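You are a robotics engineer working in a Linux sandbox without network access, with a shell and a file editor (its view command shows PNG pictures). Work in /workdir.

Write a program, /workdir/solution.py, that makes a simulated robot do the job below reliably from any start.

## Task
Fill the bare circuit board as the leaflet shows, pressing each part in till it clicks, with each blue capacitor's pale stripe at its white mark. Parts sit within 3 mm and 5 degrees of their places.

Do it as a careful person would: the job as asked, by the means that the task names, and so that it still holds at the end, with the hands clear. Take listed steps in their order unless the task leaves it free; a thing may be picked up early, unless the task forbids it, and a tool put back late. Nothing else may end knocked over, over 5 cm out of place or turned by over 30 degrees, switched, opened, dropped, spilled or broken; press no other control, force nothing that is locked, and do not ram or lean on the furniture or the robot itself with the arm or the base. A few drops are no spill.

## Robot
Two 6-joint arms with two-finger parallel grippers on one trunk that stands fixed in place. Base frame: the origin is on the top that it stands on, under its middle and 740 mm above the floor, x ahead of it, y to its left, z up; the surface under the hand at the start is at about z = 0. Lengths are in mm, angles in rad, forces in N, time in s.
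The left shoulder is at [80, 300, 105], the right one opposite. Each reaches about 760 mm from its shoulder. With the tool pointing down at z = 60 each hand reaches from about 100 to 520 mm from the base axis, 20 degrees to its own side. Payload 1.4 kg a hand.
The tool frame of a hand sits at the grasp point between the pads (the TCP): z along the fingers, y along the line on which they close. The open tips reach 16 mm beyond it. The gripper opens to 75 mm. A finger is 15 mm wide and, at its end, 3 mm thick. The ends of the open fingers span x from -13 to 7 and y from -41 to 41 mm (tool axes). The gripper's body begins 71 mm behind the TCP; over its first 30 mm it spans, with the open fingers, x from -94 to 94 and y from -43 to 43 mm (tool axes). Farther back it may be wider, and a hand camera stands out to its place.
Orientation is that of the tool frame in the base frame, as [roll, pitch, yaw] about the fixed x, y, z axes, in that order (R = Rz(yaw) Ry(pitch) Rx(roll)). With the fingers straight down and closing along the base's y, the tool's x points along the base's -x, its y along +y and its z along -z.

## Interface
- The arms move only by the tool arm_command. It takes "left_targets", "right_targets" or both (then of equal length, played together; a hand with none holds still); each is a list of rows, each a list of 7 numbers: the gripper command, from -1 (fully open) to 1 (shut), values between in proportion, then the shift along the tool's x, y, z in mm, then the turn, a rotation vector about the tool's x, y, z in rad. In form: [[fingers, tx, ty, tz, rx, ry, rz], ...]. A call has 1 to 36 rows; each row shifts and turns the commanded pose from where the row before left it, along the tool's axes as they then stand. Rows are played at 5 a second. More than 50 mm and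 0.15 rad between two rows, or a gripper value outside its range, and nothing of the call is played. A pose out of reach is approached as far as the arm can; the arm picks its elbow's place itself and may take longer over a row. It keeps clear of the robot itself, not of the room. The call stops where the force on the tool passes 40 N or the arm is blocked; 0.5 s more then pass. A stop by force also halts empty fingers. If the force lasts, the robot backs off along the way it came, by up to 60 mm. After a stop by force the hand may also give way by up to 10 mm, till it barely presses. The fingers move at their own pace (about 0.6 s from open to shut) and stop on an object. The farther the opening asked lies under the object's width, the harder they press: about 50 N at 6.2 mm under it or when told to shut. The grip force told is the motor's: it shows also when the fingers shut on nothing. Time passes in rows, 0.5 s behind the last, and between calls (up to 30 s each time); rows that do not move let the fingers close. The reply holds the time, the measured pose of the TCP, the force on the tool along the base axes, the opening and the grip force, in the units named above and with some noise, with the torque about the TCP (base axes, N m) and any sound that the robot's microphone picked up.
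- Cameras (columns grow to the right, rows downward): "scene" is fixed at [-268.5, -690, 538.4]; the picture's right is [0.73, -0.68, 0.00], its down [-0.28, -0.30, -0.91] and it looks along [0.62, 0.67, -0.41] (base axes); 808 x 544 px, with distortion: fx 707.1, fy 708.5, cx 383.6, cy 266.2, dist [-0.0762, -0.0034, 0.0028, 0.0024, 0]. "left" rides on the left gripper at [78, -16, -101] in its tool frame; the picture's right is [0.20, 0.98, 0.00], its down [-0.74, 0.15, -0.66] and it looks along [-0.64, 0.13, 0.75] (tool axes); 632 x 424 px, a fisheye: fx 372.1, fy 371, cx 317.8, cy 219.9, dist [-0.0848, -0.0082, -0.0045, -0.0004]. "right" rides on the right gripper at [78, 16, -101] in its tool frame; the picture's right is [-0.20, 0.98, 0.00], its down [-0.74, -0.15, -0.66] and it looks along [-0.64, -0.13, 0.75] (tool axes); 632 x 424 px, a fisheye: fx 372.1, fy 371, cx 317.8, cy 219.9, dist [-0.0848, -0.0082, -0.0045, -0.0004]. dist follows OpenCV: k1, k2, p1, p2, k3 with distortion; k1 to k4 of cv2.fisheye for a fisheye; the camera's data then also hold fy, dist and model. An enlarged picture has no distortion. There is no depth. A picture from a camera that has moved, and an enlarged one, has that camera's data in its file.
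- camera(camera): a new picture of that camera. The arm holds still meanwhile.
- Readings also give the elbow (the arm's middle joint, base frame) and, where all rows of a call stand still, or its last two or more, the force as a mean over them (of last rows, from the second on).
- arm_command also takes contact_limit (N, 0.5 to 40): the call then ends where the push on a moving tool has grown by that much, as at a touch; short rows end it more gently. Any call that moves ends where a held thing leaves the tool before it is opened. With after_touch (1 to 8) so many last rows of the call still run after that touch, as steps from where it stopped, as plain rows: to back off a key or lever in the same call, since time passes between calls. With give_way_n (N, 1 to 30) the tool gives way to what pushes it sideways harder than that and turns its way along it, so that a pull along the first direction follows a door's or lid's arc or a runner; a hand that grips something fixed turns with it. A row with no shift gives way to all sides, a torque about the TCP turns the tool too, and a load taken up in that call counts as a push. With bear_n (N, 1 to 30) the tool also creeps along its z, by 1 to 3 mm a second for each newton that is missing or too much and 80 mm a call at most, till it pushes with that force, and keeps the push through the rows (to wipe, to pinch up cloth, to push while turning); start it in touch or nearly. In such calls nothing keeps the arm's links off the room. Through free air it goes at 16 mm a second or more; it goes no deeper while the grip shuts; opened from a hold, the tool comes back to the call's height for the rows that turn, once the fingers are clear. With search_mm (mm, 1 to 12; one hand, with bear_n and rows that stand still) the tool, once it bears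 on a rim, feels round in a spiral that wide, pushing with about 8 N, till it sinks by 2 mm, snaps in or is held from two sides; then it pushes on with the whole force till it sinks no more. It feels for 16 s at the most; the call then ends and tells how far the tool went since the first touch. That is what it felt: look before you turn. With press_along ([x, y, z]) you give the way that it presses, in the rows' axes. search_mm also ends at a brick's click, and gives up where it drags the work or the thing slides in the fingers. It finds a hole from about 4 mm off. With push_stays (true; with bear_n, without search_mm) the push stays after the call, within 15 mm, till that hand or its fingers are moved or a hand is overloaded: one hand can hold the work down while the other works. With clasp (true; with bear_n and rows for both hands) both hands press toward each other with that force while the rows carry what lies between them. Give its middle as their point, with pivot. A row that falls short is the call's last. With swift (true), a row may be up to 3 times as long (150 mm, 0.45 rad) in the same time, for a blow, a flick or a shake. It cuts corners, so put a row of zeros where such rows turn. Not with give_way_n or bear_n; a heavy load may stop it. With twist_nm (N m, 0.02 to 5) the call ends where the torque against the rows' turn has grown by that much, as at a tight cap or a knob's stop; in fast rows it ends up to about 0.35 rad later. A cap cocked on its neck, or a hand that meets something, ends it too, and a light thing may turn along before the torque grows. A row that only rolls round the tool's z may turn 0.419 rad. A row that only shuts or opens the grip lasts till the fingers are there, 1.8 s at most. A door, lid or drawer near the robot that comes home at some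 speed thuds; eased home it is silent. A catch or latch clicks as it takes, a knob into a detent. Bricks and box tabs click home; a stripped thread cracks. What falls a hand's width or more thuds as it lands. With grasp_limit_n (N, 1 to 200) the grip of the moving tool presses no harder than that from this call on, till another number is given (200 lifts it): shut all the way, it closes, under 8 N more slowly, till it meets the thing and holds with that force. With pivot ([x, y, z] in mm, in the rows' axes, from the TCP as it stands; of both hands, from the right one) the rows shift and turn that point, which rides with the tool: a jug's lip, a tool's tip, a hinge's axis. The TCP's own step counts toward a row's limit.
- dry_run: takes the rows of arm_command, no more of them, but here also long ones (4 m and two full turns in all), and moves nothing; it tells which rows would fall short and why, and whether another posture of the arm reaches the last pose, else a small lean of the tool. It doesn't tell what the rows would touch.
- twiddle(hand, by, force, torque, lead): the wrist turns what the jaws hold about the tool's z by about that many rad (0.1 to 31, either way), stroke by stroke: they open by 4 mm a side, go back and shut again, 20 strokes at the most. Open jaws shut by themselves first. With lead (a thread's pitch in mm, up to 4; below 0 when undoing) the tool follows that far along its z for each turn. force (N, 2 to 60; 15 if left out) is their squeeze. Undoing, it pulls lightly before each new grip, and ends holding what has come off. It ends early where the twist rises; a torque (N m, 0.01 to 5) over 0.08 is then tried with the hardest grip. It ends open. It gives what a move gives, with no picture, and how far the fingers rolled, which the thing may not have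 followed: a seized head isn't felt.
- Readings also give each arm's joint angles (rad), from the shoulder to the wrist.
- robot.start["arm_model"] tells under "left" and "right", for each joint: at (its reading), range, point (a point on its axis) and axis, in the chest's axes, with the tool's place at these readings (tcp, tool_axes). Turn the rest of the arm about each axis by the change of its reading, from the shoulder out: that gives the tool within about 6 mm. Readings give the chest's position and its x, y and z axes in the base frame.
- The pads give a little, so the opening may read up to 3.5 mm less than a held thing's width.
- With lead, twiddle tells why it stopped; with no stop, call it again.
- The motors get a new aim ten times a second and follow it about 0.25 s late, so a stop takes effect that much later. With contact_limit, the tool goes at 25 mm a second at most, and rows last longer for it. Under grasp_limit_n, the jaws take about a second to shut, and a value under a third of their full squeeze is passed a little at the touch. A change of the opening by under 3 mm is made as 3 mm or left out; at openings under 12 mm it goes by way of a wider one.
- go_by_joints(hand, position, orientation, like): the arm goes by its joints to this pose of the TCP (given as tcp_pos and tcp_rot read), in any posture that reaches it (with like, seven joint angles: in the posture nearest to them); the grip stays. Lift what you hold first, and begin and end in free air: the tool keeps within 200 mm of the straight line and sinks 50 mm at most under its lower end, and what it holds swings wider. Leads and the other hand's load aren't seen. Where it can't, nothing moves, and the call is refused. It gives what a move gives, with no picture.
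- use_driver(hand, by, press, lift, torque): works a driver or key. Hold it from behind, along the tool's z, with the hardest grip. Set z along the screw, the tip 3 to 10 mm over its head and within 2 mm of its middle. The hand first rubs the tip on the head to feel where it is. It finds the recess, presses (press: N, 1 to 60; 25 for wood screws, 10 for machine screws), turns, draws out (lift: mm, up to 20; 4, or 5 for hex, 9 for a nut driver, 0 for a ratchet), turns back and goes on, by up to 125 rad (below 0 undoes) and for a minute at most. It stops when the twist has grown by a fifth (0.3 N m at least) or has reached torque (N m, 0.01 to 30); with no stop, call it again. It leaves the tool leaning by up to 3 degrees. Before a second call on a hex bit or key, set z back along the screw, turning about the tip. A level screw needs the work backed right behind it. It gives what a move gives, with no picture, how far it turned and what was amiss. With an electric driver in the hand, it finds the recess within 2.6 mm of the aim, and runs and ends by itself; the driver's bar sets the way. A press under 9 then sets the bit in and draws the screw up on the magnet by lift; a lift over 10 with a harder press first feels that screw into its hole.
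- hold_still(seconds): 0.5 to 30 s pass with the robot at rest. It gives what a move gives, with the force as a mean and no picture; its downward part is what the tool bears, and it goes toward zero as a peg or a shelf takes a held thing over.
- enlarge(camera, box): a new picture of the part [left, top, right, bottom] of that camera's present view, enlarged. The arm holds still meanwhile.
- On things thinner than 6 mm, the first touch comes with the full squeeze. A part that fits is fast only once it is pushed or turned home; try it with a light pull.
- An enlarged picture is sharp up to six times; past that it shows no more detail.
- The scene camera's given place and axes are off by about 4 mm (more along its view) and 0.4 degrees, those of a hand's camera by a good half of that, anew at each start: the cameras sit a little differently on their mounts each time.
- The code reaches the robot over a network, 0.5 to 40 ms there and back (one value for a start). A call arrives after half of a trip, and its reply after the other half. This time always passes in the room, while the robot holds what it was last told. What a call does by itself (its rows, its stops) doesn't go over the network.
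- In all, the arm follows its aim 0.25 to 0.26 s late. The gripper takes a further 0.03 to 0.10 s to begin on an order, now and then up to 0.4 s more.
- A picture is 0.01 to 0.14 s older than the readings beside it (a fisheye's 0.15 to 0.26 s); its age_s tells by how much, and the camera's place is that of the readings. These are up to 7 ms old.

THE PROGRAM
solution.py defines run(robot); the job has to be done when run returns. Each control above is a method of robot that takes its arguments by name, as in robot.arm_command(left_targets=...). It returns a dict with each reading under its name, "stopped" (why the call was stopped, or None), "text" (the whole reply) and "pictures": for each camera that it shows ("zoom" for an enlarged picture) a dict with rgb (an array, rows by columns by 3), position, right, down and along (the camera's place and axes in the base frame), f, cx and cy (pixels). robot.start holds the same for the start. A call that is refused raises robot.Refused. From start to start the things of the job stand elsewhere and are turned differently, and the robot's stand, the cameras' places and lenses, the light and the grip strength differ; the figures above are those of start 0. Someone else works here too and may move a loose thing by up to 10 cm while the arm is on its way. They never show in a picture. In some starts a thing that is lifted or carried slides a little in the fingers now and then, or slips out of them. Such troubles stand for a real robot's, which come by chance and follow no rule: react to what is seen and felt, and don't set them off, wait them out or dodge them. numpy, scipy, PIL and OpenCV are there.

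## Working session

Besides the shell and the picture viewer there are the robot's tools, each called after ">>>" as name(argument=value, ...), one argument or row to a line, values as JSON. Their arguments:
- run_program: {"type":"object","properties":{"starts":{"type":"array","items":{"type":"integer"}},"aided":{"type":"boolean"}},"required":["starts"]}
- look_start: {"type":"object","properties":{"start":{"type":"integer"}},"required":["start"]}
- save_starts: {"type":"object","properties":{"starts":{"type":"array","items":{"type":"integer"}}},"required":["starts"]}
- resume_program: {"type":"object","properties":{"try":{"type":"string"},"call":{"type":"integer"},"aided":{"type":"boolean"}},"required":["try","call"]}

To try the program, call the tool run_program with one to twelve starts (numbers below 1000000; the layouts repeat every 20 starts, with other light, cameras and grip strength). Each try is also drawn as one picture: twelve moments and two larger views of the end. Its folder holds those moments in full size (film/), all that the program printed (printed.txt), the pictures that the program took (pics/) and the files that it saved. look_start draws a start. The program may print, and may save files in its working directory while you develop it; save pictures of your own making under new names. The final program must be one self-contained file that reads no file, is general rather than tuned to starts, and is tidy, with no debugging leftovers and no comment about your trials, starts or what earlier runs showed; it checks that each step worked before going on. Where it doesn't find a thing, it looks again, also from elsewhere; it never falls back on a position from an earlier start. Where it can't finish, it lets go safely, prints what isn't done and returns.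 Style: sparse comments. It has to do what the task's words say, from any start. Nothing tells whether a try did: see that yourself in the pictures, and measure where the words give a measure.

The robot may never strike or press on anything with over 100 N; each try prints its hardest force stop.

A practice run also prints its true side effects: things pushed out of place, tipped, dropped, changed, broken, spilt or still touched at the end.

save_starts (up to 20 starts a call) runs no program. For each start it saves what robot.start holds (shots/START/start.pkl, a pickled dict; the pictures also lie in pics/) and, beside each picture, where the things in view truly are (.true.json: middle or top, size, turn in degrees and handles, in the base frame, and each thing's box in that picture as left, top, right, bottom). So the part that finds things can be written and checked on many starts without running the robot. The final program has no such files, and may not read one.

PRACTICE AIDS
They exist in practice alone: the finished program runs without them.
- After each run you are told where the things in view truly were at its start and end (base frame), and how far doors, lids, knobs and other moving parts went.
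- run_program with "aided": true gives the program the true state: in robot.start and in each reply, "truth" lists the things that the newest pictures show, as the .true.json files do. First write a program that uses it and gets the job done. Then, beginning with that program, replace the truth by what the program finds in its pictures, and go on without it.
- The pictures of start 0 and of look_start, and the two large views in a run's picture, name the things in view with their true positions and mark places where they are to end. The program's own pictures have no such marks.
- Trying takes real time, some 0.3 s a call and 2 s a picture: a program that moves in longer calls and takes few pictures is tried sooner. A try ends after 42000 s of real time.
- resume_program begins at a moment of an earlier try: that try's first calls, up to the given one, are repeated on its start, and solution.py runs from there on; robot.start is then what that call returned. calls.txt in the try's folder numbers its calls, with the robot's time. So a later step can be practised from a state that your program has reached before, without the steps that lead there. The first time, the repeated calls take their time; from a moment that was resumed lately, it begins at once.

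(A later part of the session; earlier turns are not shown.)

```bash
cd /workdir && cat src/a_math.py src/b_world.py
```

```text
"""Fill the circuit board: find each part, turn it upright between the two hands, and press it home.

The world frame is the board's: x away from the robot, y to its left, z up from the mat; lengths in mm.
"""
import functools
import itertools

import cv2
import numpy as np
from scipy import ndimage
from scipy.optimize import least_squares
from scipy.spatial import ConvexHull
from scipy.spatial.transform import Rotation

X, Y, Z = range(3)
UP = np.array([0., 0., 1.])
RANDOM = np.random.default_rng(0)


# ---------------------------------------------------------------- poses

def pose(rotation=np.eye(3), position=(0, 0, 0)):
    rotation, position = np.asarray(rotation, float), np.asarray(position, float)
    out = np.zeros(np.broadcast_shapes(rotation.shape[:-2], position.shape[:-1]) + (4, 4))
    out[..., :3, :3], out[..., :3, 3], out[..., 3, 3] = rotation, position, 1
    return out


def shift(x=0, y=0, z=0):
    return pose(position=np.stack(np.broadcast_arrays(x, y, z), -1))


def turn(axis, angle):
    out = np.broadcast_to(np.eye(4), np.shape(angle) + (4, 4)).copy()
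    i, j, c, s = (axis + 1) % 3, (axis + 2) % 3, np.cos(angle), np.sin(angle)
    out[..., i, i], out[..., i, j], out[..., j, i], out[..., j, j] = c, -s, s, c
    return out


def inv(T):
    back = np.swapaxes(T[..., :3, :3], -1, -2)
    return pose(back, -(back @ T[..., :3, 3:])[..., 0])


def exp6(v):
    v = np.array(v, float)
    return pose(Rotation.from_rotvec(v[..., 3:].reshape(-1, 3)).as_matrix().reshape(v.shape[:-1] + (3, 3)), v[..., :3])


def log6(T):
    spin = Rotation.from_matrix(T[..., :3, :3].reshape(-1, 3, 3)).as_rotvec()
    return np.concatenate([T[..., :3, 3], spin.reshape(T.shape[:-2] + (3,))], -1)


def about(point, twist):
    """The world motion that shifts and turns about a point."""
    return pose(position=point) @ exp6(twist) @ pose(position=-np.asarray(point))


def twist_at(point, motion):
    return log6(pose(position=-np.asarray(point)) @ motion @ pose(position=point))


def apply(T, points):
    points = np.asarray(points)
    if points.ndim == 1:
        return T[..., :3, :3] @ points + T[..., :3, 3]
    return points @ np.swapaxes(T[..., :3, :3], -1, -2) + T[..., None, :3, 3]


def norm(v):
    return np.sqrt(np.einsum('...i,...i', v, v))


def unit(v):
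    v = np.asarray(v, float)
    return v / (norm(v)[..., None] + 1e-12)


def angle_between(A, B):
    return np.arccos(np.clip(((A[..., :3, :3] * B[..., :3, :3]).sum((-1, -2)) - 1) / 2, -1, 1))


def grid(*axes):
    return np.stack(np.meshgrid(*axes, indexing='ij'), -1).reshape(-1, len(axes))


# ---------------------------------------------------------------- shapes

class Solid:
    """A convex piece of one colour; outlined is how much its edges count in a picture."""

    def __init__(self, corners, paint, outlined=1.):
        corners = np.asarray(corners, float)
        hull = ConvexHull(corners)
        first = (np.abs(hull.equations[:, None] - hull.equations).max(2) < 1e-4).argmax(1)
        self.planes = hull.equations[np.unique(first)].astype(np.float32)
        self.corners, self.paint, self.outlined = corners[hull.vertices], paint, outlined
        self.low, self.high = corners.min(0), corners.max(0)
        self.centre = (self.low + self.high) / 2
        self.radius = norm(self.corners - self.centre).max()
        self.triangles = [(corners[t], e[:3]) for t, e in zip(hull.simplices, hull.equations)]
        self.edges = [(*corners[np.delete(hull.simplices[i], k)], hull.equations[i, :3], hull.equations[j, :3])
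                      for i, row in enumerate(hull.neighbors) for k, j in enumerate(row) if first[i] < first[j]]

    def distance(self, points):
        return (self.planes[:, :3] @ points.T + self.planes[:, 3:]).max(0)


def box(xs, ys, zs, paint, outlined=1.):
    return Solid(grid(*[(-s / 2, s / 2) if np.isscalar(s) else s for s in (xs, ys, zs)]), paint, outlined)


def circle(radius, z=0, x=0, y=0, sides=32):
    a = np.arange(sides) * 2 * np.pi / sides
    return np.stack([x + radius * np.cos(a), y + radius * np.sin(a), z + 0 * a], 1)


def rectangle(length, width, z=0, x=0, y=0):
    return np.array([(x + i * length / 2, y + j * width / 2, z) for i, j in ((1, 1), (-1, 1), (-1, -1), (1, -1))])


def lathe(profile, paint, T=np.eye(4), sides=32, outlined=1.):
    return Solid(apply(T, np.concatenate([circle(r, z, sides=sides) for r, z in profile])), paint, outlined)


def outline(loop, normal=UP, bright=0):
    """Printed edges round an anticlockwise loop; bright is above 0 where the inside is the lighter."""
    return [(a, b, np.array(normal, float), bright) for a, b in zip(loop, np.roll(loop, -1, 0))]


class Body:
    """Solids and printed edges, sampled for matching with pictures and for collision checks."""

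    def __init__(self, solids, marks=(), step=2.5, repaint=None):
        self.solids = solids
        self.corners = np.concatenate([s.corners for s in solids])
        self.centre = (self.corners.min(0) + self.corners.max(0)) / 2
        self.radius = norm(self.corners - self.centre).max()
        self.marks, self.step, self.repaint = marks, step, repaint
        self._edges = self._skin = None

    def buried(self, points, depth):
        return np.min([s.distance(points) for s in self.solids], 0) < -depth

    @property
    def edges(self):
        """Rows of point, direction, the two faces' normals, length, sharpness and polarity."""
        if self._edges is None:
            lines = [(*e, e[2] @ e[3] < .7, 0, s.outlined) for s in self.solids if s.outlined for e in s.edges]
            lines += [(a, b, n, n, True, bright, 1) for a, b, n, bright in self.marks]
            rows = []
            for a, b, n1, n2, sharp, bright, weight in lines:
                length = norm(b - a)
                count = int(np.clip(np.round(length / self.step), 1, 40))
                rows += [np.r_[a + (b - a) * (k + .5) / count, (b - a) / length, n1, n2,
                               weight * min(length / count, 1.5 * self.step), sharp, bright] for k in range(count)]
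            rows = np.array(rows)
            self._edges = rows[~self.buried(rows[:, :3], .05)]
        return self._edges

    @property
    def skin(self):
        """Surface points with their normals, areas and paints."""
        if self._skin is None:
            faces = [(t, n, s.paint) for s in self.solids for t, n in s.triangles]
            corners = np.array([f[0] for f in faces])
            ends = np.cumsum(norm(np.cross(corners[:, 1] - corners[:, 0], corners[:, 2] - corners[:, 0])) / 2)
            k = np.arange(int(np.clip(ends[-1] / 5, 250, 700)))
            which = np.searchsorted(ends, (k + .5) / len(k) * ends[-1])
            a, b = np.sqrt(k * .7548777 % 1)[:, None], (k * .5698403 % 1)[:, None]
            points = (1 - a) * corners[which, 0] + a * (1 - b) * corners[which, 1] + a * b * corners[which, 2]
            normals = np.array([faces[i][1] for i in which])
            paints = np.array([faces[i][2] for i in which], object)
            if self.repaint:
                self.repaint(points, paints)
            keep = ~self.buried(points + .2 * normals, 0)
            self._skin = points[keep], normals[keep], ends[-1] / len(k), paints[keep]
        return self._skin


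def cast(scene, origin, rays):
    """Distance along each unit ray to the first solid of the scene, that solid's paint, and its body's index."""
    rays = rays.astype(np.float32)
    depth, paint, owner = np.full(len(rays), 1e4, np.float32), np.zeros(len(rays), int), np.full(len(rays), -1)

    def towards(directions, offset, radius):
        return directions @ offset.astype(np.float32) > (np.sqrt(offset @ offset - radius ** 2)
                                                         if offset @ offset > radius ** 2 else -1e9)

    for index, (body, T) in enumerate(scene):
        near = np.flatnonzero(towards(rays, apply(T, body.centre) - origin, body.radius))
        if not len(near):
            continue
        start, local = apply(inv(T), origin), rays[near] @ T[:3, :3].astype(np.float32)
        for solid in body.solids:
            some = np.flatnonzero(towards(local, solid.centre - start, solid.radius))
            height = (solid.planes[:, :3] @ start + solid.planes[:, 3]).astype(np.float32)
            if not len(some) or height.max() <= 0:
                continue
            rate = solid.planes[:, :3] @ local[some].T
            front = height > 0
            enter = (height[front, None] / np.maximum(-rate[front], 1e-9)).max(0)
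            leave = (-height[~front, None] / np.maximum(rate[~front], 1e-9)).min(0)
            hit = (enter < leave) & (enter < depth[near[some]])
            where = near[some[hit]]
            depth[where], paint[where], owner[where] = enter[hit], PAINTS.index(solid.paint), index
    return depth, paint, owner


def in_sight(scene, origin, points, slack=.4):
    return cast(scene, origin, unit(points - origin))[0] > norm(points - origin) - slack


def clearance(scene, points, radii=0., most=10.):
    """Least gap between the scene and each set of balls (..., n, 3), up to a limit."""
    shape = points.shape[:-1]
    flat = points.reshape(-1, 3).astype(np.float32)
    radii = np.broadcast_to(np.float32(radii), shape).ravel()
    gap = np.full(len(flat), most, np.float32)
    for body, T in scene:
        corners = apply(T, body.corners)
        near = np.flatnonzero(flat[:, Z] - radii < corners[:, Z].max() + most)
        for axis in (X, Y):
            value, reach = flat[near, axis], radii[near] + most
            near = near[(value > corners[:, axis].min() - reach) & (value < corners[:, axis].max() + reach)]
        if not len(near):
            continue
        local, reach = apply(inv(T).astype(np.float32), flat[near]), radii[near] + most
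        columns = np.ascontiguousarray(local.T)
        low, high = columns.min(1) - reach.max(), columns.max(1) + reach.max()
        for solid in body.solids:
            if (solid.low > high).any() or (solid.high < low).any():
                continue
            middle, half = np.float32(solid.centre)[:, None], np.float32(solid.high - solid.low)[:, None] / 2
            some = np.flatnonzero((np.abs(columns - middle) - half).max(0) < reach)
            if len(some):
                where = near[some]
                gap[where] = np.minimum(gap[where], solid.distance(local[some]) - radii[where])
    return gap.reshape(shape).min(-1)


# ---------------------------------------------------------------- the kit

PAINTS = ['other', 'mat', 'pallet', 'navy', 'board', 'robot', 'brass',
          'white', 'metal', 'red', 'yellow', 'black', 'coil', 'blue', 'stripe', 'grey', 'print']
PALLET_TOP, BOARD_TOP, PIN = 15., 34., 5.5


class Kind:
    """A sort of part. Its frame has z up from the board, x across its thickness and y along its width."""

    def __init__(self, name, size, solids, pins=(), marks=(), repaint=None):
        self.name, self.size, self.pins = name, np.array(size, float), np.array(pins, float).reshape(-1, 2)
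        legs = [lathe([(.9, 0), (.9, 2 - PIN), (.25, -PIN)], 'metal', shift(x, y), 8, 1.6) for x, y in pins]
        self.body = Body(solids + legs, marks, repaint=repaint)
        self.bulk = Body(solids)
        self.middle = np.array([0, 0, size[Z] / 2])
        self.points = np.concatenate([self.bulk.skin[0][::4], self.bulk.edges[::2, :3], np.c_[self.pins, -PIN + 0 * self.pins[:, 0]]])
        self.paints = sorted(set(self.body.skin[3]) - {'other', 'grey', 'print'})


def block(name, size, paint, pins, marks=(), lettering=(0, 0), bevel=.15):
    def repaint(points, paints):
        paints[(points[:, Z] > size[Z] - .5) & (np.abs(points[:, :2]) < lettering).all(1)] = 'print'

    return Kind(name, size, [box(size[X] - 2 * bevel, size[Y] - 2 * bevel, (bevel, size[Z] - bevel), paint)], pins, marks, repaint)


def header(name, width, paint, pitch):
    return block(name, (10, width, 13), paint, [(0, -pitch / 2), (0, pitch / 2)], outline(rectangle(7.6, width - 2.4, 13)), bevel=0)


def paint_capacitor(points, paints):
    x, y, z = points.T
    around = np.degrees(np.arctan2(y, x))
    paints[(np.abs(around) > 160) & (z > .3)] = 'stripe'
    paints[(np.abs(around + 72) < 45) & (np.abs(z - 30) < 6)] = 'print'
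    paints[(np.hypot(x, y) < 11.5) & (z > 49)] = 'grey'


def paint_choke(points, paints):
    paints[np.hypot(points[:, Y], points[:, Z] - 19) < 6] = 'other'


FUSE = Kind('fuse', (10.3, 38, 10),
            [lathe([(r, a), (r, b)], paint, shift(z=5) @ turn(X, np.pi / 2), 20)
             for r, a, b, paint in ((5.15, -19, -10, 'metal'), (4.85, -10, 10, 'white'), (5.15, 10, 19, 'metal'))])
RED = header('red header', 12, 'red', 5)
WHITE = header('white header', 20, 'white', 12)
FILM = block('film capacitor', (11, 26, 20), 'yellow', [(0, -10), (0, 10)], lettering=(2, 10.5))
RELAY = block('relay', (27, 32, 20), 'black', [(8, 11), (-8, 11), (0, -11)],
              outline(rectangle(24, 1.8, 19.9, y=14), bright=.9), (8, 13))
RESISTOR = block('resistor', (10, 14, 25), 'white', [(0, -3.5), (0, 3.5)], lettering=(3.8, 4.2))
RECTIFIER = Kind('rectifier', (15, 30, 32),
                 [box((-7.2, -2.3), 29.8, (0, 21), 'black'), box((-2.3, 1.5), 30, (0, 32), 'metal')]
                 + [box((1.5, 7.5), (y - .75, y + .75), (0, 32), 'metal', .4) for y in np.linspace(-14.25, 14.25, 6)],
                 [(4.5, 0), (-4.5, 11), (-4.5, -11)])
CHOKE = Kind('choke', (22, 34, 35),
             [box(21.8, 33.8, (.1, 2.9), 'black'),
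              lathe([(10.5 + 6 * np.cos(a), 6.5 * np.sin(a)) for a in np.linspace(-1.5, 1.5, 6)], 'coil',
                    shift(z=19) @ turn(Y, np.pi / 2), 16, .25)],
             [(0, -13), (0, 13)], repaint=paint_choke)
CAPACITOR = Kind('capacitor', (32, 32, 50), [lathe([(16, .2), (16, 49), (15.65, 49.65), (15, 50)], 'blue')], [(-5, 0), (5, 0)],
                 [(np.array([-15.1, y, 24.5 - 4.4 * y]), np.array([-15.1, y, 24.5 + 4.4 * y]), unit([-15.1, y, 0]), 5.5)
                  for y in (-5.5, 5.5)] + outline(circle(11.5, 50)), paint_capacitor)

CAPACITOR_ROW = (63, 21, -21, -63)
LEAFLET = [(FUSE, -46, -12), (RED, -46, -84), (WHITE, -46, 78), (FILM, -4, 22), (FILM, -4, -18), (RELAY, -4, 68),
           (RESISTOR, -46, 50), (RESISTOR, -46, 26), (RECTIFIER, -44.5, -56), (CHOKE, -4, -64),
           *[(CAPACITOR, 41, y) for y in CAPACITOR_ROW]]
KINDS = list(dict.fromkeys(kind for kind, _, _ in LEAFLET))
NESTS = ([(85, y, 31.5, 21.5) for y in (160, 230, -160, -230)] + [(-10, y, 13.5, 33.5) for y in (235, -235)]
         + [(-10, 160, 25.5, 33.5), (-10, -160, 13.5, 39.5), (-110, 255, 13.5, 20.5), (-110, 205, 13.5, 20.5),
            (-110, 150, 13.5, 25.5), (-110, -150, 13.5, 18.5), (-110, -215, 21.5, 33.5)])


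def silkscreen():
    """Loops of the board's print from the outermost inwards, each with its light band's half width (below 0: outside it)."""
    loops = []
    for kind, x, y in LEAFLET[1:]:
        for grow, bright in ((1, .35), (.3, -.35)):
            loops.append((circle(16 + grow, BOARD_TOP, x, y) if kind is CAPACITOR else
                          rectangle(*kind.size[:2] + 2 * grow, BOARD_TOP, x, y), bright))
        for px, py in kind.pins:
            loops += [(circle(r, BOARD_TOP, x + px, y + py, 10), bright) for r, bright in ((2.3, .55), (1.2, -.55))]
    return loops + [(rectangle(9, 12, BOARD_TOP, 24, y), 4.5) for y in CAPACITOR_ROW]


def fixture():
    solids = []
    for i, j in grid((1, -1), (1, -1)):
        solids += [box((65.5 * i, 73.5 * i), (73 * j, 103.5 * j), (PALLET_TOP, 37), 'navy'),
                   box((43 * i, 65.5 * i), (95.5 * j, 103.5 * j), (PALLET_TOP, 37), 'navy')]
    for i in (1, -1):
        solids += [box((66 * i, 72 * i), 12, (PALLET_TOP, 39), 'navy'), box(12, (96.5 * i, 102.5 * i), (PALLET_TOP, 39), 'navy')]
    return solids


BOARD = Body([box(130, 190, (BOARD_TOP - 3, BOARD_TOP), 'board')] + fixture(),
             [mark for loop, bright in silkscreen() for mark in outline(loop, UP, bright)], 4)
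CLIPS = Body([box((-52.5, -39.5), (y - 4.5, y + 4.5), (BOARD_TOP, 45), 'brass', 0) for y in (-27.5, 3.5)])
PALLET = Body([box((-190, 370), 600, (0, PALLET_TOP), 'pallet')], step=4)
BLOCKS = Body([box((x - a / 2, x + a / 2), (y - b / 2, y + b / 2), (PALLET_TOP + .7, 23), 'navy') for x, y, a, b in NESTS]
              + [box((-117.5, -102.5), (y - 4, y + 4), (PALLET_TOP, 28), 'navy', 0) for y in (-257, -287)], step=4)
TENT = Body([Solid([(x, y, z) for x, z in ((164.5, 15), (261, 280), (360, 15)) for y in (-210, 210)], 'other', 0)])
MAT = Body([box(2400, 2400, (-20, 0), 'mat', 0)])
FURNITURE = [(body, np.eye(4)) for body in (PALLET, MAT, BOARD, CLIPS, BLOCKS, TENT)]
GROUND = FURNITURE[:2]


# ---------------------------------------------------------------- the robot's build

SIDE = {'left': 1, 'right': -1}
LOW = np.array([-2.58, -1.535, .035, -1.535, -1.535, -2.059])
HIGH = np.array([2.58, 2.059, 3.054, 1.535, 1.535, 2.059])
WRIST_TO_TCP = np.array([44, 0, 166.3])
FLIP = turn(Y, np.pi)
TIP = 16.
FINGER_SECTIONS = [(TIP, -7.5, 3), (-14, -32, 6.5), (-36, -50, 13.5), (-56, -99, 22), (-71, -99, 22)]


def link_frames(q):
    """Shoulder, upper arm, forearm, wrist and tool frames, from the arm's foot."""
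    q = np.moveaxis(q, -1, 0)
    shoulder = turn(Z, q[0]) @ shift(20)
    upper = shoulder @ turn(Y, q[1])
    fore = upper @ shift(z=264) @ turn(Y, q[2] - np.pi / 2)
    wrist = fore @ shift(245, 0, 60) @ turn(Y, q[3] - np.pi / 2)
    tool = wrist @ shift(z=-74) @ turn(X, q[4]) @ turn(Z, q[5]) @ FLIP @ shift(*WRIST_TO_TCP)
    return shoulder, upper, fore, wrist, tool


def forward(q):
    return link_frames(q)[-1]


def backward(T):
    """Joint angles for tool poses given from the arm's foot; nan where out of reach."""
    x, y, z = np.moveaxis(apply(T, -WRIST_TO_TCP), -1, 0)
    swing = np.arctan2(y, x)
    M = turn(Z, -swing) @ T @ FLIP
    pitch = np.arctan2(M[..., 0, 2], M[..., 2, 2])
    r, z = np.hypot(x, y) - 20 + 74 * np.sin(pitch), z + 74 * np.cos(pitch)
    span = np.hypot(r, z)
    cosine = (264 ** 2 + span ** 2 - 245 ** 2 - 60 ** 2) / (2 * 264 * span)
    lift = np.arctan2(r, z) - np.arccos(np.where(np.abs(cosine) < 1, cosine, np.nan))
    fore = np.arctan2(264 * np.cos(lift) - z, r - 264 * np.sin(lift)) + np.arctan2(60, 245)
    return np.stack([swing, lift, fore - lift + np.pi / 2, pitch - fore + np.pi / 2,
                     np.arcsin(np.clip(-M[..., 1, 2], -1, 1)), np.arctan2(M[..., 1, 0], M[..., 1, 1])], -1)


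def jacobian(q, point=np.zeros(3)):
    """Motion of a point of the tool, and the tool's turn, for each joint."""
    T = forward(q)
    return twist_at(apply(T, point), forward(q + 1e-5 * np.eye(6)) @ inv(T)).T / 1e-5


def slack(q):
    return np.nan_to_num(np.minimum(q - LOW, HIGH - q).min(-1), nan=-9)


def finger_section(z):
    zs, backs, thicknesses = np.array(FINGER_SECTIONS)[::-1].T
    return np.interp(z, zs, backs), np.interp(z, zs, thicknesses)


def finger_points():
    points = []
    for z, step in ((16, 2.5), (14, 20), (12, 6), (10, 20), (7.5, 6), (5, 30), (2, 7), (-2, 30), (-7, 8), (-14, 9), (-24, 12), (-36, 16),
                    (-46, 20), (-56, 25)):
        back, thickness = finger_section(z)
        points += [(x, y, z) for x in np.linspace(back, 6.5, int((6.5 - back) / step) + 2) for y in (0, thickness)]
    return np.array(points)


FINGER = Body([Solid([(x, y, z) for z, back, thickness in pair for x in (back, 6.5) for y in (0, thickness)], 'robot')
               for pair in zip(FINGER_SECTIONS, FINGER_SECTIONS[1:])])
FINGERS = {1: FINGER, -1: Body([Solid(s.corners * [1, -1, 1], 'robot') for s in FINGER.solids])}
FINGER_POINTS = finger_points()
RAILS = Body([box((-99, 8), 98, (-92, -70), 'robot')])
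LINKS = [Body([box(84, 84, (-105, 45), 'robot')]), Body([box(80, 84, (0, 305), 'robot')]),
         Body([box((-42, 285), 76, (0, 100), 'robot')]), Body([box((-42, 78), 76, (-108, 40), 'robot')])]
LINK_BALLS = [np.zeros((0, 3)), grid([0], [0], [80, 140, 200, 264]), grid([0, 60, 120, 180, 245], [0], [55]),
              grid([0, 40], [0], [-74, -30])]


def palm(camera):
    """The gripper's body with its camera, as solids and as balls."""
    lens = camera[:3, 3] - 10 * camera[:3, 2]
    strut = np.linspace((-16, lens[Y] / 2, -122), lens + (0, 0, -8), 7)
    body = Body([*RAILS.solids, lathe([(31, -170), (31, -90)], 'robot', shift(-44), 10),
                 Solid(np.concatenate([grid(*[(-7, 7)] * 3) + end for end in strut[[0, -1]]]), 'robot'),
                 Solid(apply(camera, grid((-17, 17), (-17, 17), (-30, -1))), 'robot')])
    balls = [(*p, 13) for p in grid(np.linspace(-89, -2, 6), np.linspace(-39, 39, 5), [-81])]
    balls += [(-44, 0, z, 34) for z in (-105, -135)] + [(*p, 10) for p in strut] + [(*lens, 25)]
    return body, np.array(balls)
```

```bash
cd /workdir && cat src/e_arm.py src/f_grips.py
```

```text
# ---------------------------------------------------------------- the arms

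OPEN = 75.
SAG = np.array([0, .8, -.7, 5.5, 6, 0]) * 1e-3
BACKLASH = np.array([2.3, .25, .25, .25, .5, .5]) * 1e-3
STICTION = np.array([3.5, 5, 7, 7, 4, 4]) * 1e-3
ERROR_SPREAD = np.r_[[.04] * 6, [2.5] * 3, [.005] * 3, 150, 150, 4, .01, .01, .2, [5e-4] * 3, 2e-3, 3e-3, 1e-3]
UNMODELLED = np.diag(np.repeat([.35, .0013], 3) ** 2)
ROOM = Body([lathe([(60, 0), (60, 75)], 'other', sides=10), box(60, 60, (0, 700), 'other'),
             box((780, 900), 2000, (0, 900), 'other'), box((0, 900), (580, 900), (0, 220), 'other')])


class Setback(Exception):
    """A step did not work out; the job looks again and goes on from what it then finds."""


def weight_torques(q):
    upper = q[..., 1]
    fore = upper + q[..., 2] - np.pi / 2
    hand = fore + q[..., 3] - np.pi / 2
    wrist = -(.87 + .88 * np.cos(q[..., 4])) * np.sin(hand)
    elbow = wrist + 5.4 * np.cos(fore) + 1.6 * np.sin(fore)
    return np.stack([0 * upper, elbow + 9.1 * np.sin(upper), elbow, wrist, -.6 * np.sin(q[..., 4]) * np.cos(hand), 0 * upper], -1)


def between(A, B, step=20., swing=.1):
    """Poses along the straight line from A to B, without A."""
    spin = log6(inv(A) @ B)[3:]
    count = int(max(1, np.ceil(norm(B[:3, 3] - A[:3, 3]) / step), np.ceil(norm(spin) / swing)))
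    share = np.arange(1, count + 1)[:, None] / count
    poses = A @ exp6(share * np.r_[0, 0, 0, spin])
    poses[:, :3, 3] = A[:3, 3] + share * (B[:3, 3] - A[:3, 3])
    return poses


def densify(path, step=40., swing=.135):
    """Joint positions along a path, without its start, close enough together to be rows."""
    out = []
    for a, b in zip(path, path[1:]):
        poses = forward(np.linspace(a, b, 13))
        count = np.ceil(12 * max(norm(np.diff(poses[:, :3, 3], axis=0)).max() / step,
                                 angle_between(poses[1:], poses[:-1]).max() / swing, 1e-3))
        out += list(np.linspace(a, b, int(count) + 1)[1:])
    return np.array(out)


def told_pose(picture):
    return pose(Rotation.from_matrix(np.array([picture[k] for k in ('right', 'down', 'along')]).T).as_matrix(), picture['position'])


def finger_pairs(opening, count=None):
    """Points on both fingers in the tool's frame, for each opening."""
    points = FINGER_POINTS[:count] + np.multiply.outer(opening, [[0, .5, 0]])
    return np.concatenate([points, points * (1, -1, 1)], -2)


class Arm:
    """One arm: its readings, its calibration against the board, its moves and its camera."""

    def __init__(self, robot, name):
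        self.robot, self.name, self.side, self.other = robot, name, SIDE[name], None
        self.foot = pose(position=np.array(robot.start['chest position']) + (60, 300 * self.side, 0))
        self.base = shift(-380) @ self.foot
        self.errors, self.doubt, self.sightings = np.zeros(24), np.diag(ERROR_SPREAD ** 2), []
        self.motors = self.q = None
        self.note(robot.start)
        self.aim, self.opening, self.load = self.q, OPEN, None
        self.home = np.array([.12 * self.side, -.05, 1.45, 1., 0, 0])
        picture = robot.start['pictures'][name]
        self.mount = inv(self.foot @ forward(self.q)) @ told_pose(picture)
        self.palm, self.palm_balls = palm(self.mount)
        self.wide, self.gain = View(picture), np.ones(3)

    def note(self, reply):
        j = reply[self.name + '_joint angles']
        q = np.array([-self.side * j[0], j[1], j[3], j[4], self.side * (j[5] - np.pi / 2), self.side * j[6]])
        miss = reply[self.name + '_tcp_pos'] - (self.foot @ forward(q))[:3, 3]
        self.turn_motors(q + np.linalg.pinv(jacobian(q)[:3]) @ miss)
        self.width, self.force = reply[self.name + '_width'], np.array(reply[self.name + '_contact_force'])

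    def turn_motors(self, motors):
        """The links trail the motors by their backlash."""
        self.motors, self.q = motors, motors if self.q is None else np.clip(self.q, motors - BACKLASH, motors + BACKLASH)

    @property
    def parked(self):
        return np.abs(self.aim - self.home).max() < .02

    # -- where things truly are

    def true_joints(self, q, errors):
        torques = weight_torques(q)
        return q + errors[..., :6] + (SAG + errors[..., 18:]) * torques + 1.3e-3 * np.tanh(10 * torques) * (0, 0, 0, 1, 1, 0)

    @property
    def stand(self):
        return self.base @ exp6(self.errors[12:18])

    def tool_at(self, q):
        return self.stand @ forward(self.true_joints(q, self.errors))

    @property
    def tool(self):
        return self.tool_at(self.q)

    def lens(self, errors=None):
        errors = self.errors if errors is None else errors
        return pose(position=errors[..., 6:9]) @ self.mount @ exp6(errors[..., 6:12] * [0, 0, 0, 1, 1, 1])

    def joints_for(self, T):
        true = backward(inv(self.stand) @ T)
        q = true - self.errors[:6]
        for _ in range(2):
            q = q + true - self.true_joints(q, self.errors)
        return q

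    def camera_slopes(self, q):
        """The camera's poses at these joint readings, and how each calibration error moves them."""
        errors = self.errors + np.vstack([np.zeros(24), np.eye(24) * 1e-5])
        cameras = self.base @ exp6(errors[:, 12:18]) @ forward(self.true_joints(q[:, None], errors)) @ self.lens(errors)
        return cameras[:, 0], np.swapaxes(twist_at(cameras[:, :1, :3, 3], cameras[:, 1:] @ inv(cameras[:, :1])), 1, 2) / 1e-5

    def learn(self, view, information):
        """Fit the joint offsets, the stand and the camera's mount to all the camera poses seen so far."""
        self.sightings.append((view.q, view.T, information @ np.linalg.inv(np.eye(6) + UNMODELLED @ information)))
        q, seen, weights = map(np.array, zip(*self.sightings))
        trust = np.ones(len(q))
        for step in range(4):
            cameras, slopes = self.camera_slopes(q)
            miss = twist_at(cameras[:, :3, 3], seen @ inv(cameras))
            if step > 1:
                trust = 1 / (1 + np.einsum('ni,nij,nj->n', miss, weights, miss) / 25)
            weighted = np.swapaxes(slopes, 1, 2) @ weights * trust[:, None, None]
            self.doubt = np.linalg.inv((weighted @ slopes).sum(0) + np.diag(ERROR_SPREAD ** -2))
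            self.errors = self.errors + self.doubt @ ((weighted @ miss[..., None]).sum(0)[:, 0] - self.errors / ERROR_SPREAD ** 2)

    # -- what the arm takes up

    def hand_bodies(self, T, opening):
        return [(FINGERS[s], T @ shift(y=s * opening / 2)) for s in (1, -1)] + [(self.palm, T)]

    def bodies(self, q=None, opening=None):
        *links, tool = (self.stand @ T for T in link_frames(self.true_joints(self.q if q is None else q, self.errors)))
        links[0] = links[0] @ shift(-20)
        return list(zip(LINKS, links)) + self.hand_bodies(tool, self.width if opening is None else opening)

    def carried(self):
        return [(self.load.kind.body, self.tool @ self.load.grip)] if self.load else []

    def hand_balls(self, opening):
        return np.concatenate([finger_pairs(opening), self.palm_balls[:, :3]]), np.r_[np.zeros(2 * len(FINGER_POINTS)), self.palm_balls[:, 3]]

    def body_gap(self, q, scene, most=15.):
        """Room that the links have in the scene, and that the hand has from its own arm."""
        frames = link_frames(self.true_joints(q, self.errors))
        balls = np.concatenate([apply(self.stand @ T, points) for T, points in zip(frames, LINK_BALLS)], -2)
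        gap = clearance(scene, balls, 52, most)
        points, radii = self.hand_balls(40)
        for body, T in zip(LINKS[:2], (frames[0] @ shift(-20), frames[1])):
            gap = np.minimum(gap, clearance([(body, np.eye(4))], apply(inv(T) @ frames[-1], points[::3]), radii[::3] + 10, most))
        return gap

    def gap(self, q, scene, most=15., as_now=True):
        points, radii = self.hand_balls(max(self.opening, self.width) if as_now else 40)
        if self.load and as_now:
            extra = apply(self.load.grip, self.load.kind.points)
            points, radii = np.concatenate([points, extra]), np.r_[radii, np.zeros(len(extra))]
        return np.minimum(clearance(scene, apply(self.tool_at(q), points), radii, most), self.body_gap(q, scene, most))

    # -- moving

    def play(self, qs, **options):
        """Send joint positions as rows; returns all that the replies said."""
        text = ''
        for at in range(0, len(qs), 36):
            poses = forward(np.array([self.aim, *qs[at:at + 36]]))
            rows = [[1 - 2 * self.opening / OPEN, *row] for row in log6(inv(poses[:-1]) @ poses[1:]).tolist()]
            reply = self.robot.arm_command(**{self.name + '_targets': rows}, **options)
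            for q in qs[at:at + 36][:-1] if not reply['stopped'] else []:
                self.turn_motors(np.clip(self.motors, q - 2 * STICTION, q + 2 * STICTION))
            self.note(reply)
            self.other.note(reply)
            self.aim = self.q if reply['stopped'] else np.array(qs[at:at + 36][-1])
            text += reply['text']
            if reply['stopped']:
                raise Setback(f"the {self.name} arm stopped: {reply['stopped']}")
        return text

    def follow(self, path, step=40.):
        qs = list(densify([self.aim, *path], step))
        last = [self.aim, *qs][-2]
        return self.play(qs[:-1] + [.35 * last + .65 * qs[-1], .08 * last + .92 * qs[-1], qs[-1], qs[-1]])

    def glide(self, T, step=8.):
        """Go in a straight line, with the command ahead of each joint by its friction."""
        path = self.joints_for(between(self.tool, T, step))
        if slack(path).min() < -.01:
            raise Setback(f'the {self.name} arm cannot go that way')
        return self.follow(path + .8 * STICTION * np.clip((path[-1] - self.q) / .003, -1, 1))

    def away(self, T, move, pivot=np.zeros(3)):
        """Joint positions from a pose along a straight move; where the wrist runs out, the tool leans about the pivot."""
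        pivot, path, least = apply(T, pivot), [], 0
        axis = unit(np.cross(pivot - self.stand[:3, 3], UP))
        leaning = about(pivot, np.outer(np.radians(np.arange(0, 45, 2)), np.r_[0, 0, 0, axis])) @ T
        for step in np.linspace(0, move, int(norm(move) / 9) + 2):
            options = self.joints_for(pose(position=step) @ leaning[least:least + 5])
            good = np.flatnonzero(slack(options) > .02)
            if not len(good):
                break
            path.append(options[good[0]])
            least += good[0]
        return path

    def set_opening(self, opening, **options):
        self.opening = float(np.clip(opening, 0, OPEN))
        return self.play([self.aim] * 5, **options)

    def route(self, goal, scene, margin=14.):
        """Joint positions to pass on a free way to the goal, or None."""
        ends = self.gap(np.array([self.q, goal]), scene, margin)

        def free(a, b):
            qs = densify([a, b], 14, .09)
            places = self.tool_at(qs)[:, :3, 3]
            allowed = [gap - 1 + .15 * norm(places - self.tool_at(q)[:3, 3]) for gap, q in zip(ends, (self.q, goal))]
            return (self.gap(qs, scene, margin) >= np.minimum(np.minimum(*allowed), margin - 1)).all()

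        def raised(q):
            T = self.tool_at(q)
            options = [q, *self.joints_for(np.array([shift(z=50) @ T, T @ shift(z=-50)])),
                       q - (0, .15, .05, 0, 0, 0), q - (0, .35, .15, 0, 0, 0), q - (0, .6, .1, 0, 0, 0)]
            return [o for o in options if slack(o) > 0 or o is q]

        def length(path):
            return norm(np.diff([self.q, *path], axis=0) * (1, 1, 1, .5, .4, .3)).sum()

        known = {}

        def passable(path):
            for a, b in zip([self.q, *path], path):
                key = a.tobytes() + b.tobytes()
                if key not in known:
                    known[key] = np.array_equal(a, b) or free(a, b)
                if not known[key]:
                    return False
            return True

        pairs = sorted(([a, b, goal] for a in raised(self.q) for b in raised(goal)), key=length)
        detours = (self.q + goal) / 2 + RANDOM.normal(0, 1, (200, 6)) * (.4, .4, .4, .4, .4, .6) - (0, .3, .1, 0, 0, 0)
        detours = detours[slack(detours) > .05]
        detours = detours[self.gap(detours, scene, margin) >= margin][:12]
        longer = sorted(([a, via, b, goal] for a, b, _ in pairs for via in detours), key=length)
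        return next(filter(passable, pairs + longer), None)

    def travel(self, goal, scene, path=None):
        path = path or self.route(goal, scene) or self.route(goal, scene, 8)
        if path is None:
            raise Setback(f'the {self.name} arm has no free way')
        self.follow([q for q, before in zip(path, [None, *path]) if q is not before and q is not self.q])

    def settle(self, T, point=np.zeros(3), within=.7, tries=5):
        """Work against the joints' friction till a point of the tool is where the pose T has it."""
        goal, levers = self.joints_for(T), np.maximum(norm(jacobian(self.q, point)[:3].T), 60)
        for _ in range(tries):
            if norm(apply(self.tool, point) - apply(T, point)) < within and angle_between(self.tool, T) < .015:
                break
            miss, ahead = goal - self.q, self.aim - self.q
            push = np.sign(miss) * np.maximum(np.sign(miss) * ahead, .6 * STICTION) + .8 * miss
            self.play([self.q + np.where(np.abs(miss) * levers > .5 * within, np.clip(push, -.025, .025), .7 * ahead)] * 2)
        return norm(apply(self.tool, point) - apply(T, point))

    # -- looking

    def outlooks(self, targets, distance, elevation, count=4000):
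        """Joint positions that show a target above the fingers, with the direction that each looks from."""
        around, up = RANDOM.uniform(0, 2 * np.pi, count), np.radians(RANDOM.uniform(*elevation, count))
        targets = np.atleast_2d(targets)[RANDOM.integers(len(np.atleast_2d(targets)), size=count)]
        cameras = (pose(position=targets) @ turn(Z, around) @ turn(Y, np.pi / 2 + up) @ shift(z=-RANDOM.uniform(*distance, count))
                   @ turn(Z, RANDOM.uniform(-np.pi, np.pi, count)) @ turn(Y, RANDOM.uniform(-.25, .25, count))
                   @ turn(X, -RANDOM.uniform(.28, .38, count)))
        q = self.joints_for(cameras @ inv(self.lens()))
        keep = slack(q) > .08
        return q[keep], cameras[keep]

    def look(self, point=None, radius=None):
        """A wide picture, or an enlarged one of a ball."""
        if point is None:
            picture = self.robot.camera(camera=self.name)['pictures'][self.name]
        else:
            local = apply(inv(self.tool @ self.lens()), point)
            centre, half = self.wide.project_local(local), np.clip(self.wide.focus[0] * radius / norm(local), 40, 200)
            centre = np.clip(centre, half / 2, self.wide.size - half / 2)
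            bounds = np.r_[np.maximum(centre - half, 0), np.minimum(centre + half, self.wide.size - 1)]
            picture = self.robot.enlarge(camera=self.name, box=[int(v) for v in bounds])['pictures']['zoom']
        self.turn_motors(backward(inv(self.foot) @ told_pose(picture) @ inv(self.mount)))
        view = View(picture, self.tool @ self.lens(), self.hand_bodies(inv(self.lens()), self.width)[:2] + [(RAILS, inv(self.lens()))],
                    self.bodies()[:2] + self.other.bodies())
        slopes = self.camera_slopes(self.q[None])[1][0]
        view.sureness = np.linalg.inv(slopes @ self.doubt @ slopes.T + 2 * UNMODELLED)
        view.name, view.gain, view.q = self.name, self.gain, self.q
        return view


# ---------------------------------------------------------------- grips

class Grips:
    """Holds on a part: the tool's pose in its frame, the width, a cost, the offset from the pins' axis, and the way it is turned."""

    def __init__(self, G, width, cost, askew, way):
        self.G, self.width, self.cost, self.askew, self.way = G, width, cost, askew, way

    def __getitem__(self, index):
        return Grips(*(values[index] for values in vars(self).values()))

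    def __len__(self):
        return len(self.G)

    def dearer(self, extra):
        grips = Grips(self.G, self.width, self.cost + extra, self.askew, self.way)
        return grips[np.argsort(grips.cost)[:np.isfinite(grips.cost).sum()]]

    def by_way(self, most):
        return [self[self.way == way] for way in list(dict.fromkeys(self.way))[:most]]


def faces(kind):
    """Where the pads can bear: closing axis, its span, the patch along the other axes, its worth, and the fingers' lowest z."""
    half, height = kind.size[:2] / 2, kind.size[Z]
    return {FUSE: [(X, (-5, 5), (-9, 9), (4, 6), 4, -99)],
            CAPACITOR: [(X, (-16, 16), (-1, 1), (1, 49), 4, -99)],
            RECTIFIER: [(X, (-2.3, 7.5), (-15, 15), (21, 32), 1, 22.5), (X, (-7.2, 7.5), (-15, 15), (0, 21), .5, -99),
                        (Y, (-15, 15), (-2.3, 7.5), (0, 32), 1, -99)],
            CHOKE: [(X, (-6.5, 6.5), (-10, 10), (14, 33), .7, 6), (Y, (-16.5, 16.5), (-5, 5), (17, 21), 3.5, -99)],
            }.get(kind, [(axis, (-half[axis], half[axis]), (-half[1 - axis], half[1 - axis]), (0, height), 1, -99) for axis in (X, Y)])


def end_faces(kind):
    """The same for taking a part by its ends, where its sides can't be got at."""
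    return {FUSE: [(Y, (-19, 19), (-2, 2), (3, 7), 2, -99)],
            CHOKE: [(Z, (0, 35.5), (-4, 4), (-3, 3), .6, -99)],
            }.get(kind, [(Z, (-PIN, kind.size[Z]), (x - 1.5, x + 1.5), (y - 1.5, y + 1.5), 3.2, -99)
                         for x, y in kind.pins[:1 if kind is RECTIFIER else 3]])


def grips_on(kind, axis, span, across, up, worth, floor):
    patch = grid([np.mean(span)], *(np.arange(low + .5, high) for low, high in (across, up)))
    patch = patch[:, [(0, 1, 2), (1, 0, 2), (1, 2, 0)][axis]]
    closing = pose(position=patch.mean(0)) @ [turn(Z, np.pi / 2), np.eye(4), turn(X, np.pi / 2)][axis] @ FLIP
    step = 1.5 if kind.size.max() < 26 else 3.
    offsets = grid(np.arange(-6, 7) * step, [0], np.arange(12.5 + 6 * step, -2, -step / (2 if kind is FUSE else 1)))
    for flip, lean in grid((0, np.pi), np.arange(24) * np.pi / 12):
        base = closing @ turn(Z, flip) @ turn(Y, lean)
        x, _, z = np.moveaxis(apply(inv(base), patch) + offsets[:, None], -1, 0)
        inside = (z < TIP - 1) & (z > -8) & (x < 5.5) & (x > finger_section(z)[0] + 1)
        area, G = inside.sum(1) * worth, base @ pose(position=-offsets)
        keep = (area > 26) & (apply(G, FINGER_POINTS)[..., Z].min(1) > floor)
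        centre = inside[keep] @ patch / inside[keep].sum(1)[:, None]
        depth = -apply(inv(G[keep]), kind.bulk.corners)[..., Z].min(1)
        cost = (1.2 * np.log(np.maximum(140 / area[keep], 1)) + (norm(centre - kind.middle) / 22) ** 2
                + np.clip(depth - 8, 0, 30) / 25 + .01 * np.abs(offsets[keep, X]))
        yield G[keep], np.full(keep.sum(), np.ptp(span)), cost, np.abs(centre[:, int(axis == X)])


@functools.cache
def grips_of(kind, endwise=False):
    axis = {FUSE: Y, CAPACITOR: Z}.get(kind)
    spins = [np.eye(4)] if axis is None else about(kind.middle, np.outer(np.arange(12) * np.pi / 12, np.eye(6)[3 + axis]))
    rows = [(spin @ G, *rest) for face in faces(kind) for G, *rest in grips_on(kind, *face) for spin in spins]
    rows += [row for face in end_faces(kind) * endwise for row in grips_on(kind, *face)]
    return Grips(*(np.concatenate(column) for column in zip(*rows)), np.repeat(np.arange(len(rows)), [len(row[0]) for row in rows]))


def hands_apart(giver, first, taker, second, opening):
    """Room between two hands on one part, while the second comes in open and closes and the first backs off."""
    gaps = []
    for G, width in zip(first.G, first.width):
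        hand = giver.hand_bodies(G, width)
        fingers = [apply(second.G @ shift(z=-back), finger_pairs(second.width + wider))
                   for back, wider in ((0, 0), (0, opening), (12, opening))]
        gap = clearance(hand, np.concatenate(fingers, 1), 0, 4)
        gap = np.minimum(gap, clearance(giver.hand_bodies(G @ shift(z=-12), width + 8)[:2], fingers[0], 0, 4))
        gaps.append(np.minimum(gap, clearance(hand, apply(second.G, taker.palm_balls[:, :3]), taker.palm_balls[:, 3] + 6, 4)))
    return np.array(gaps)
```

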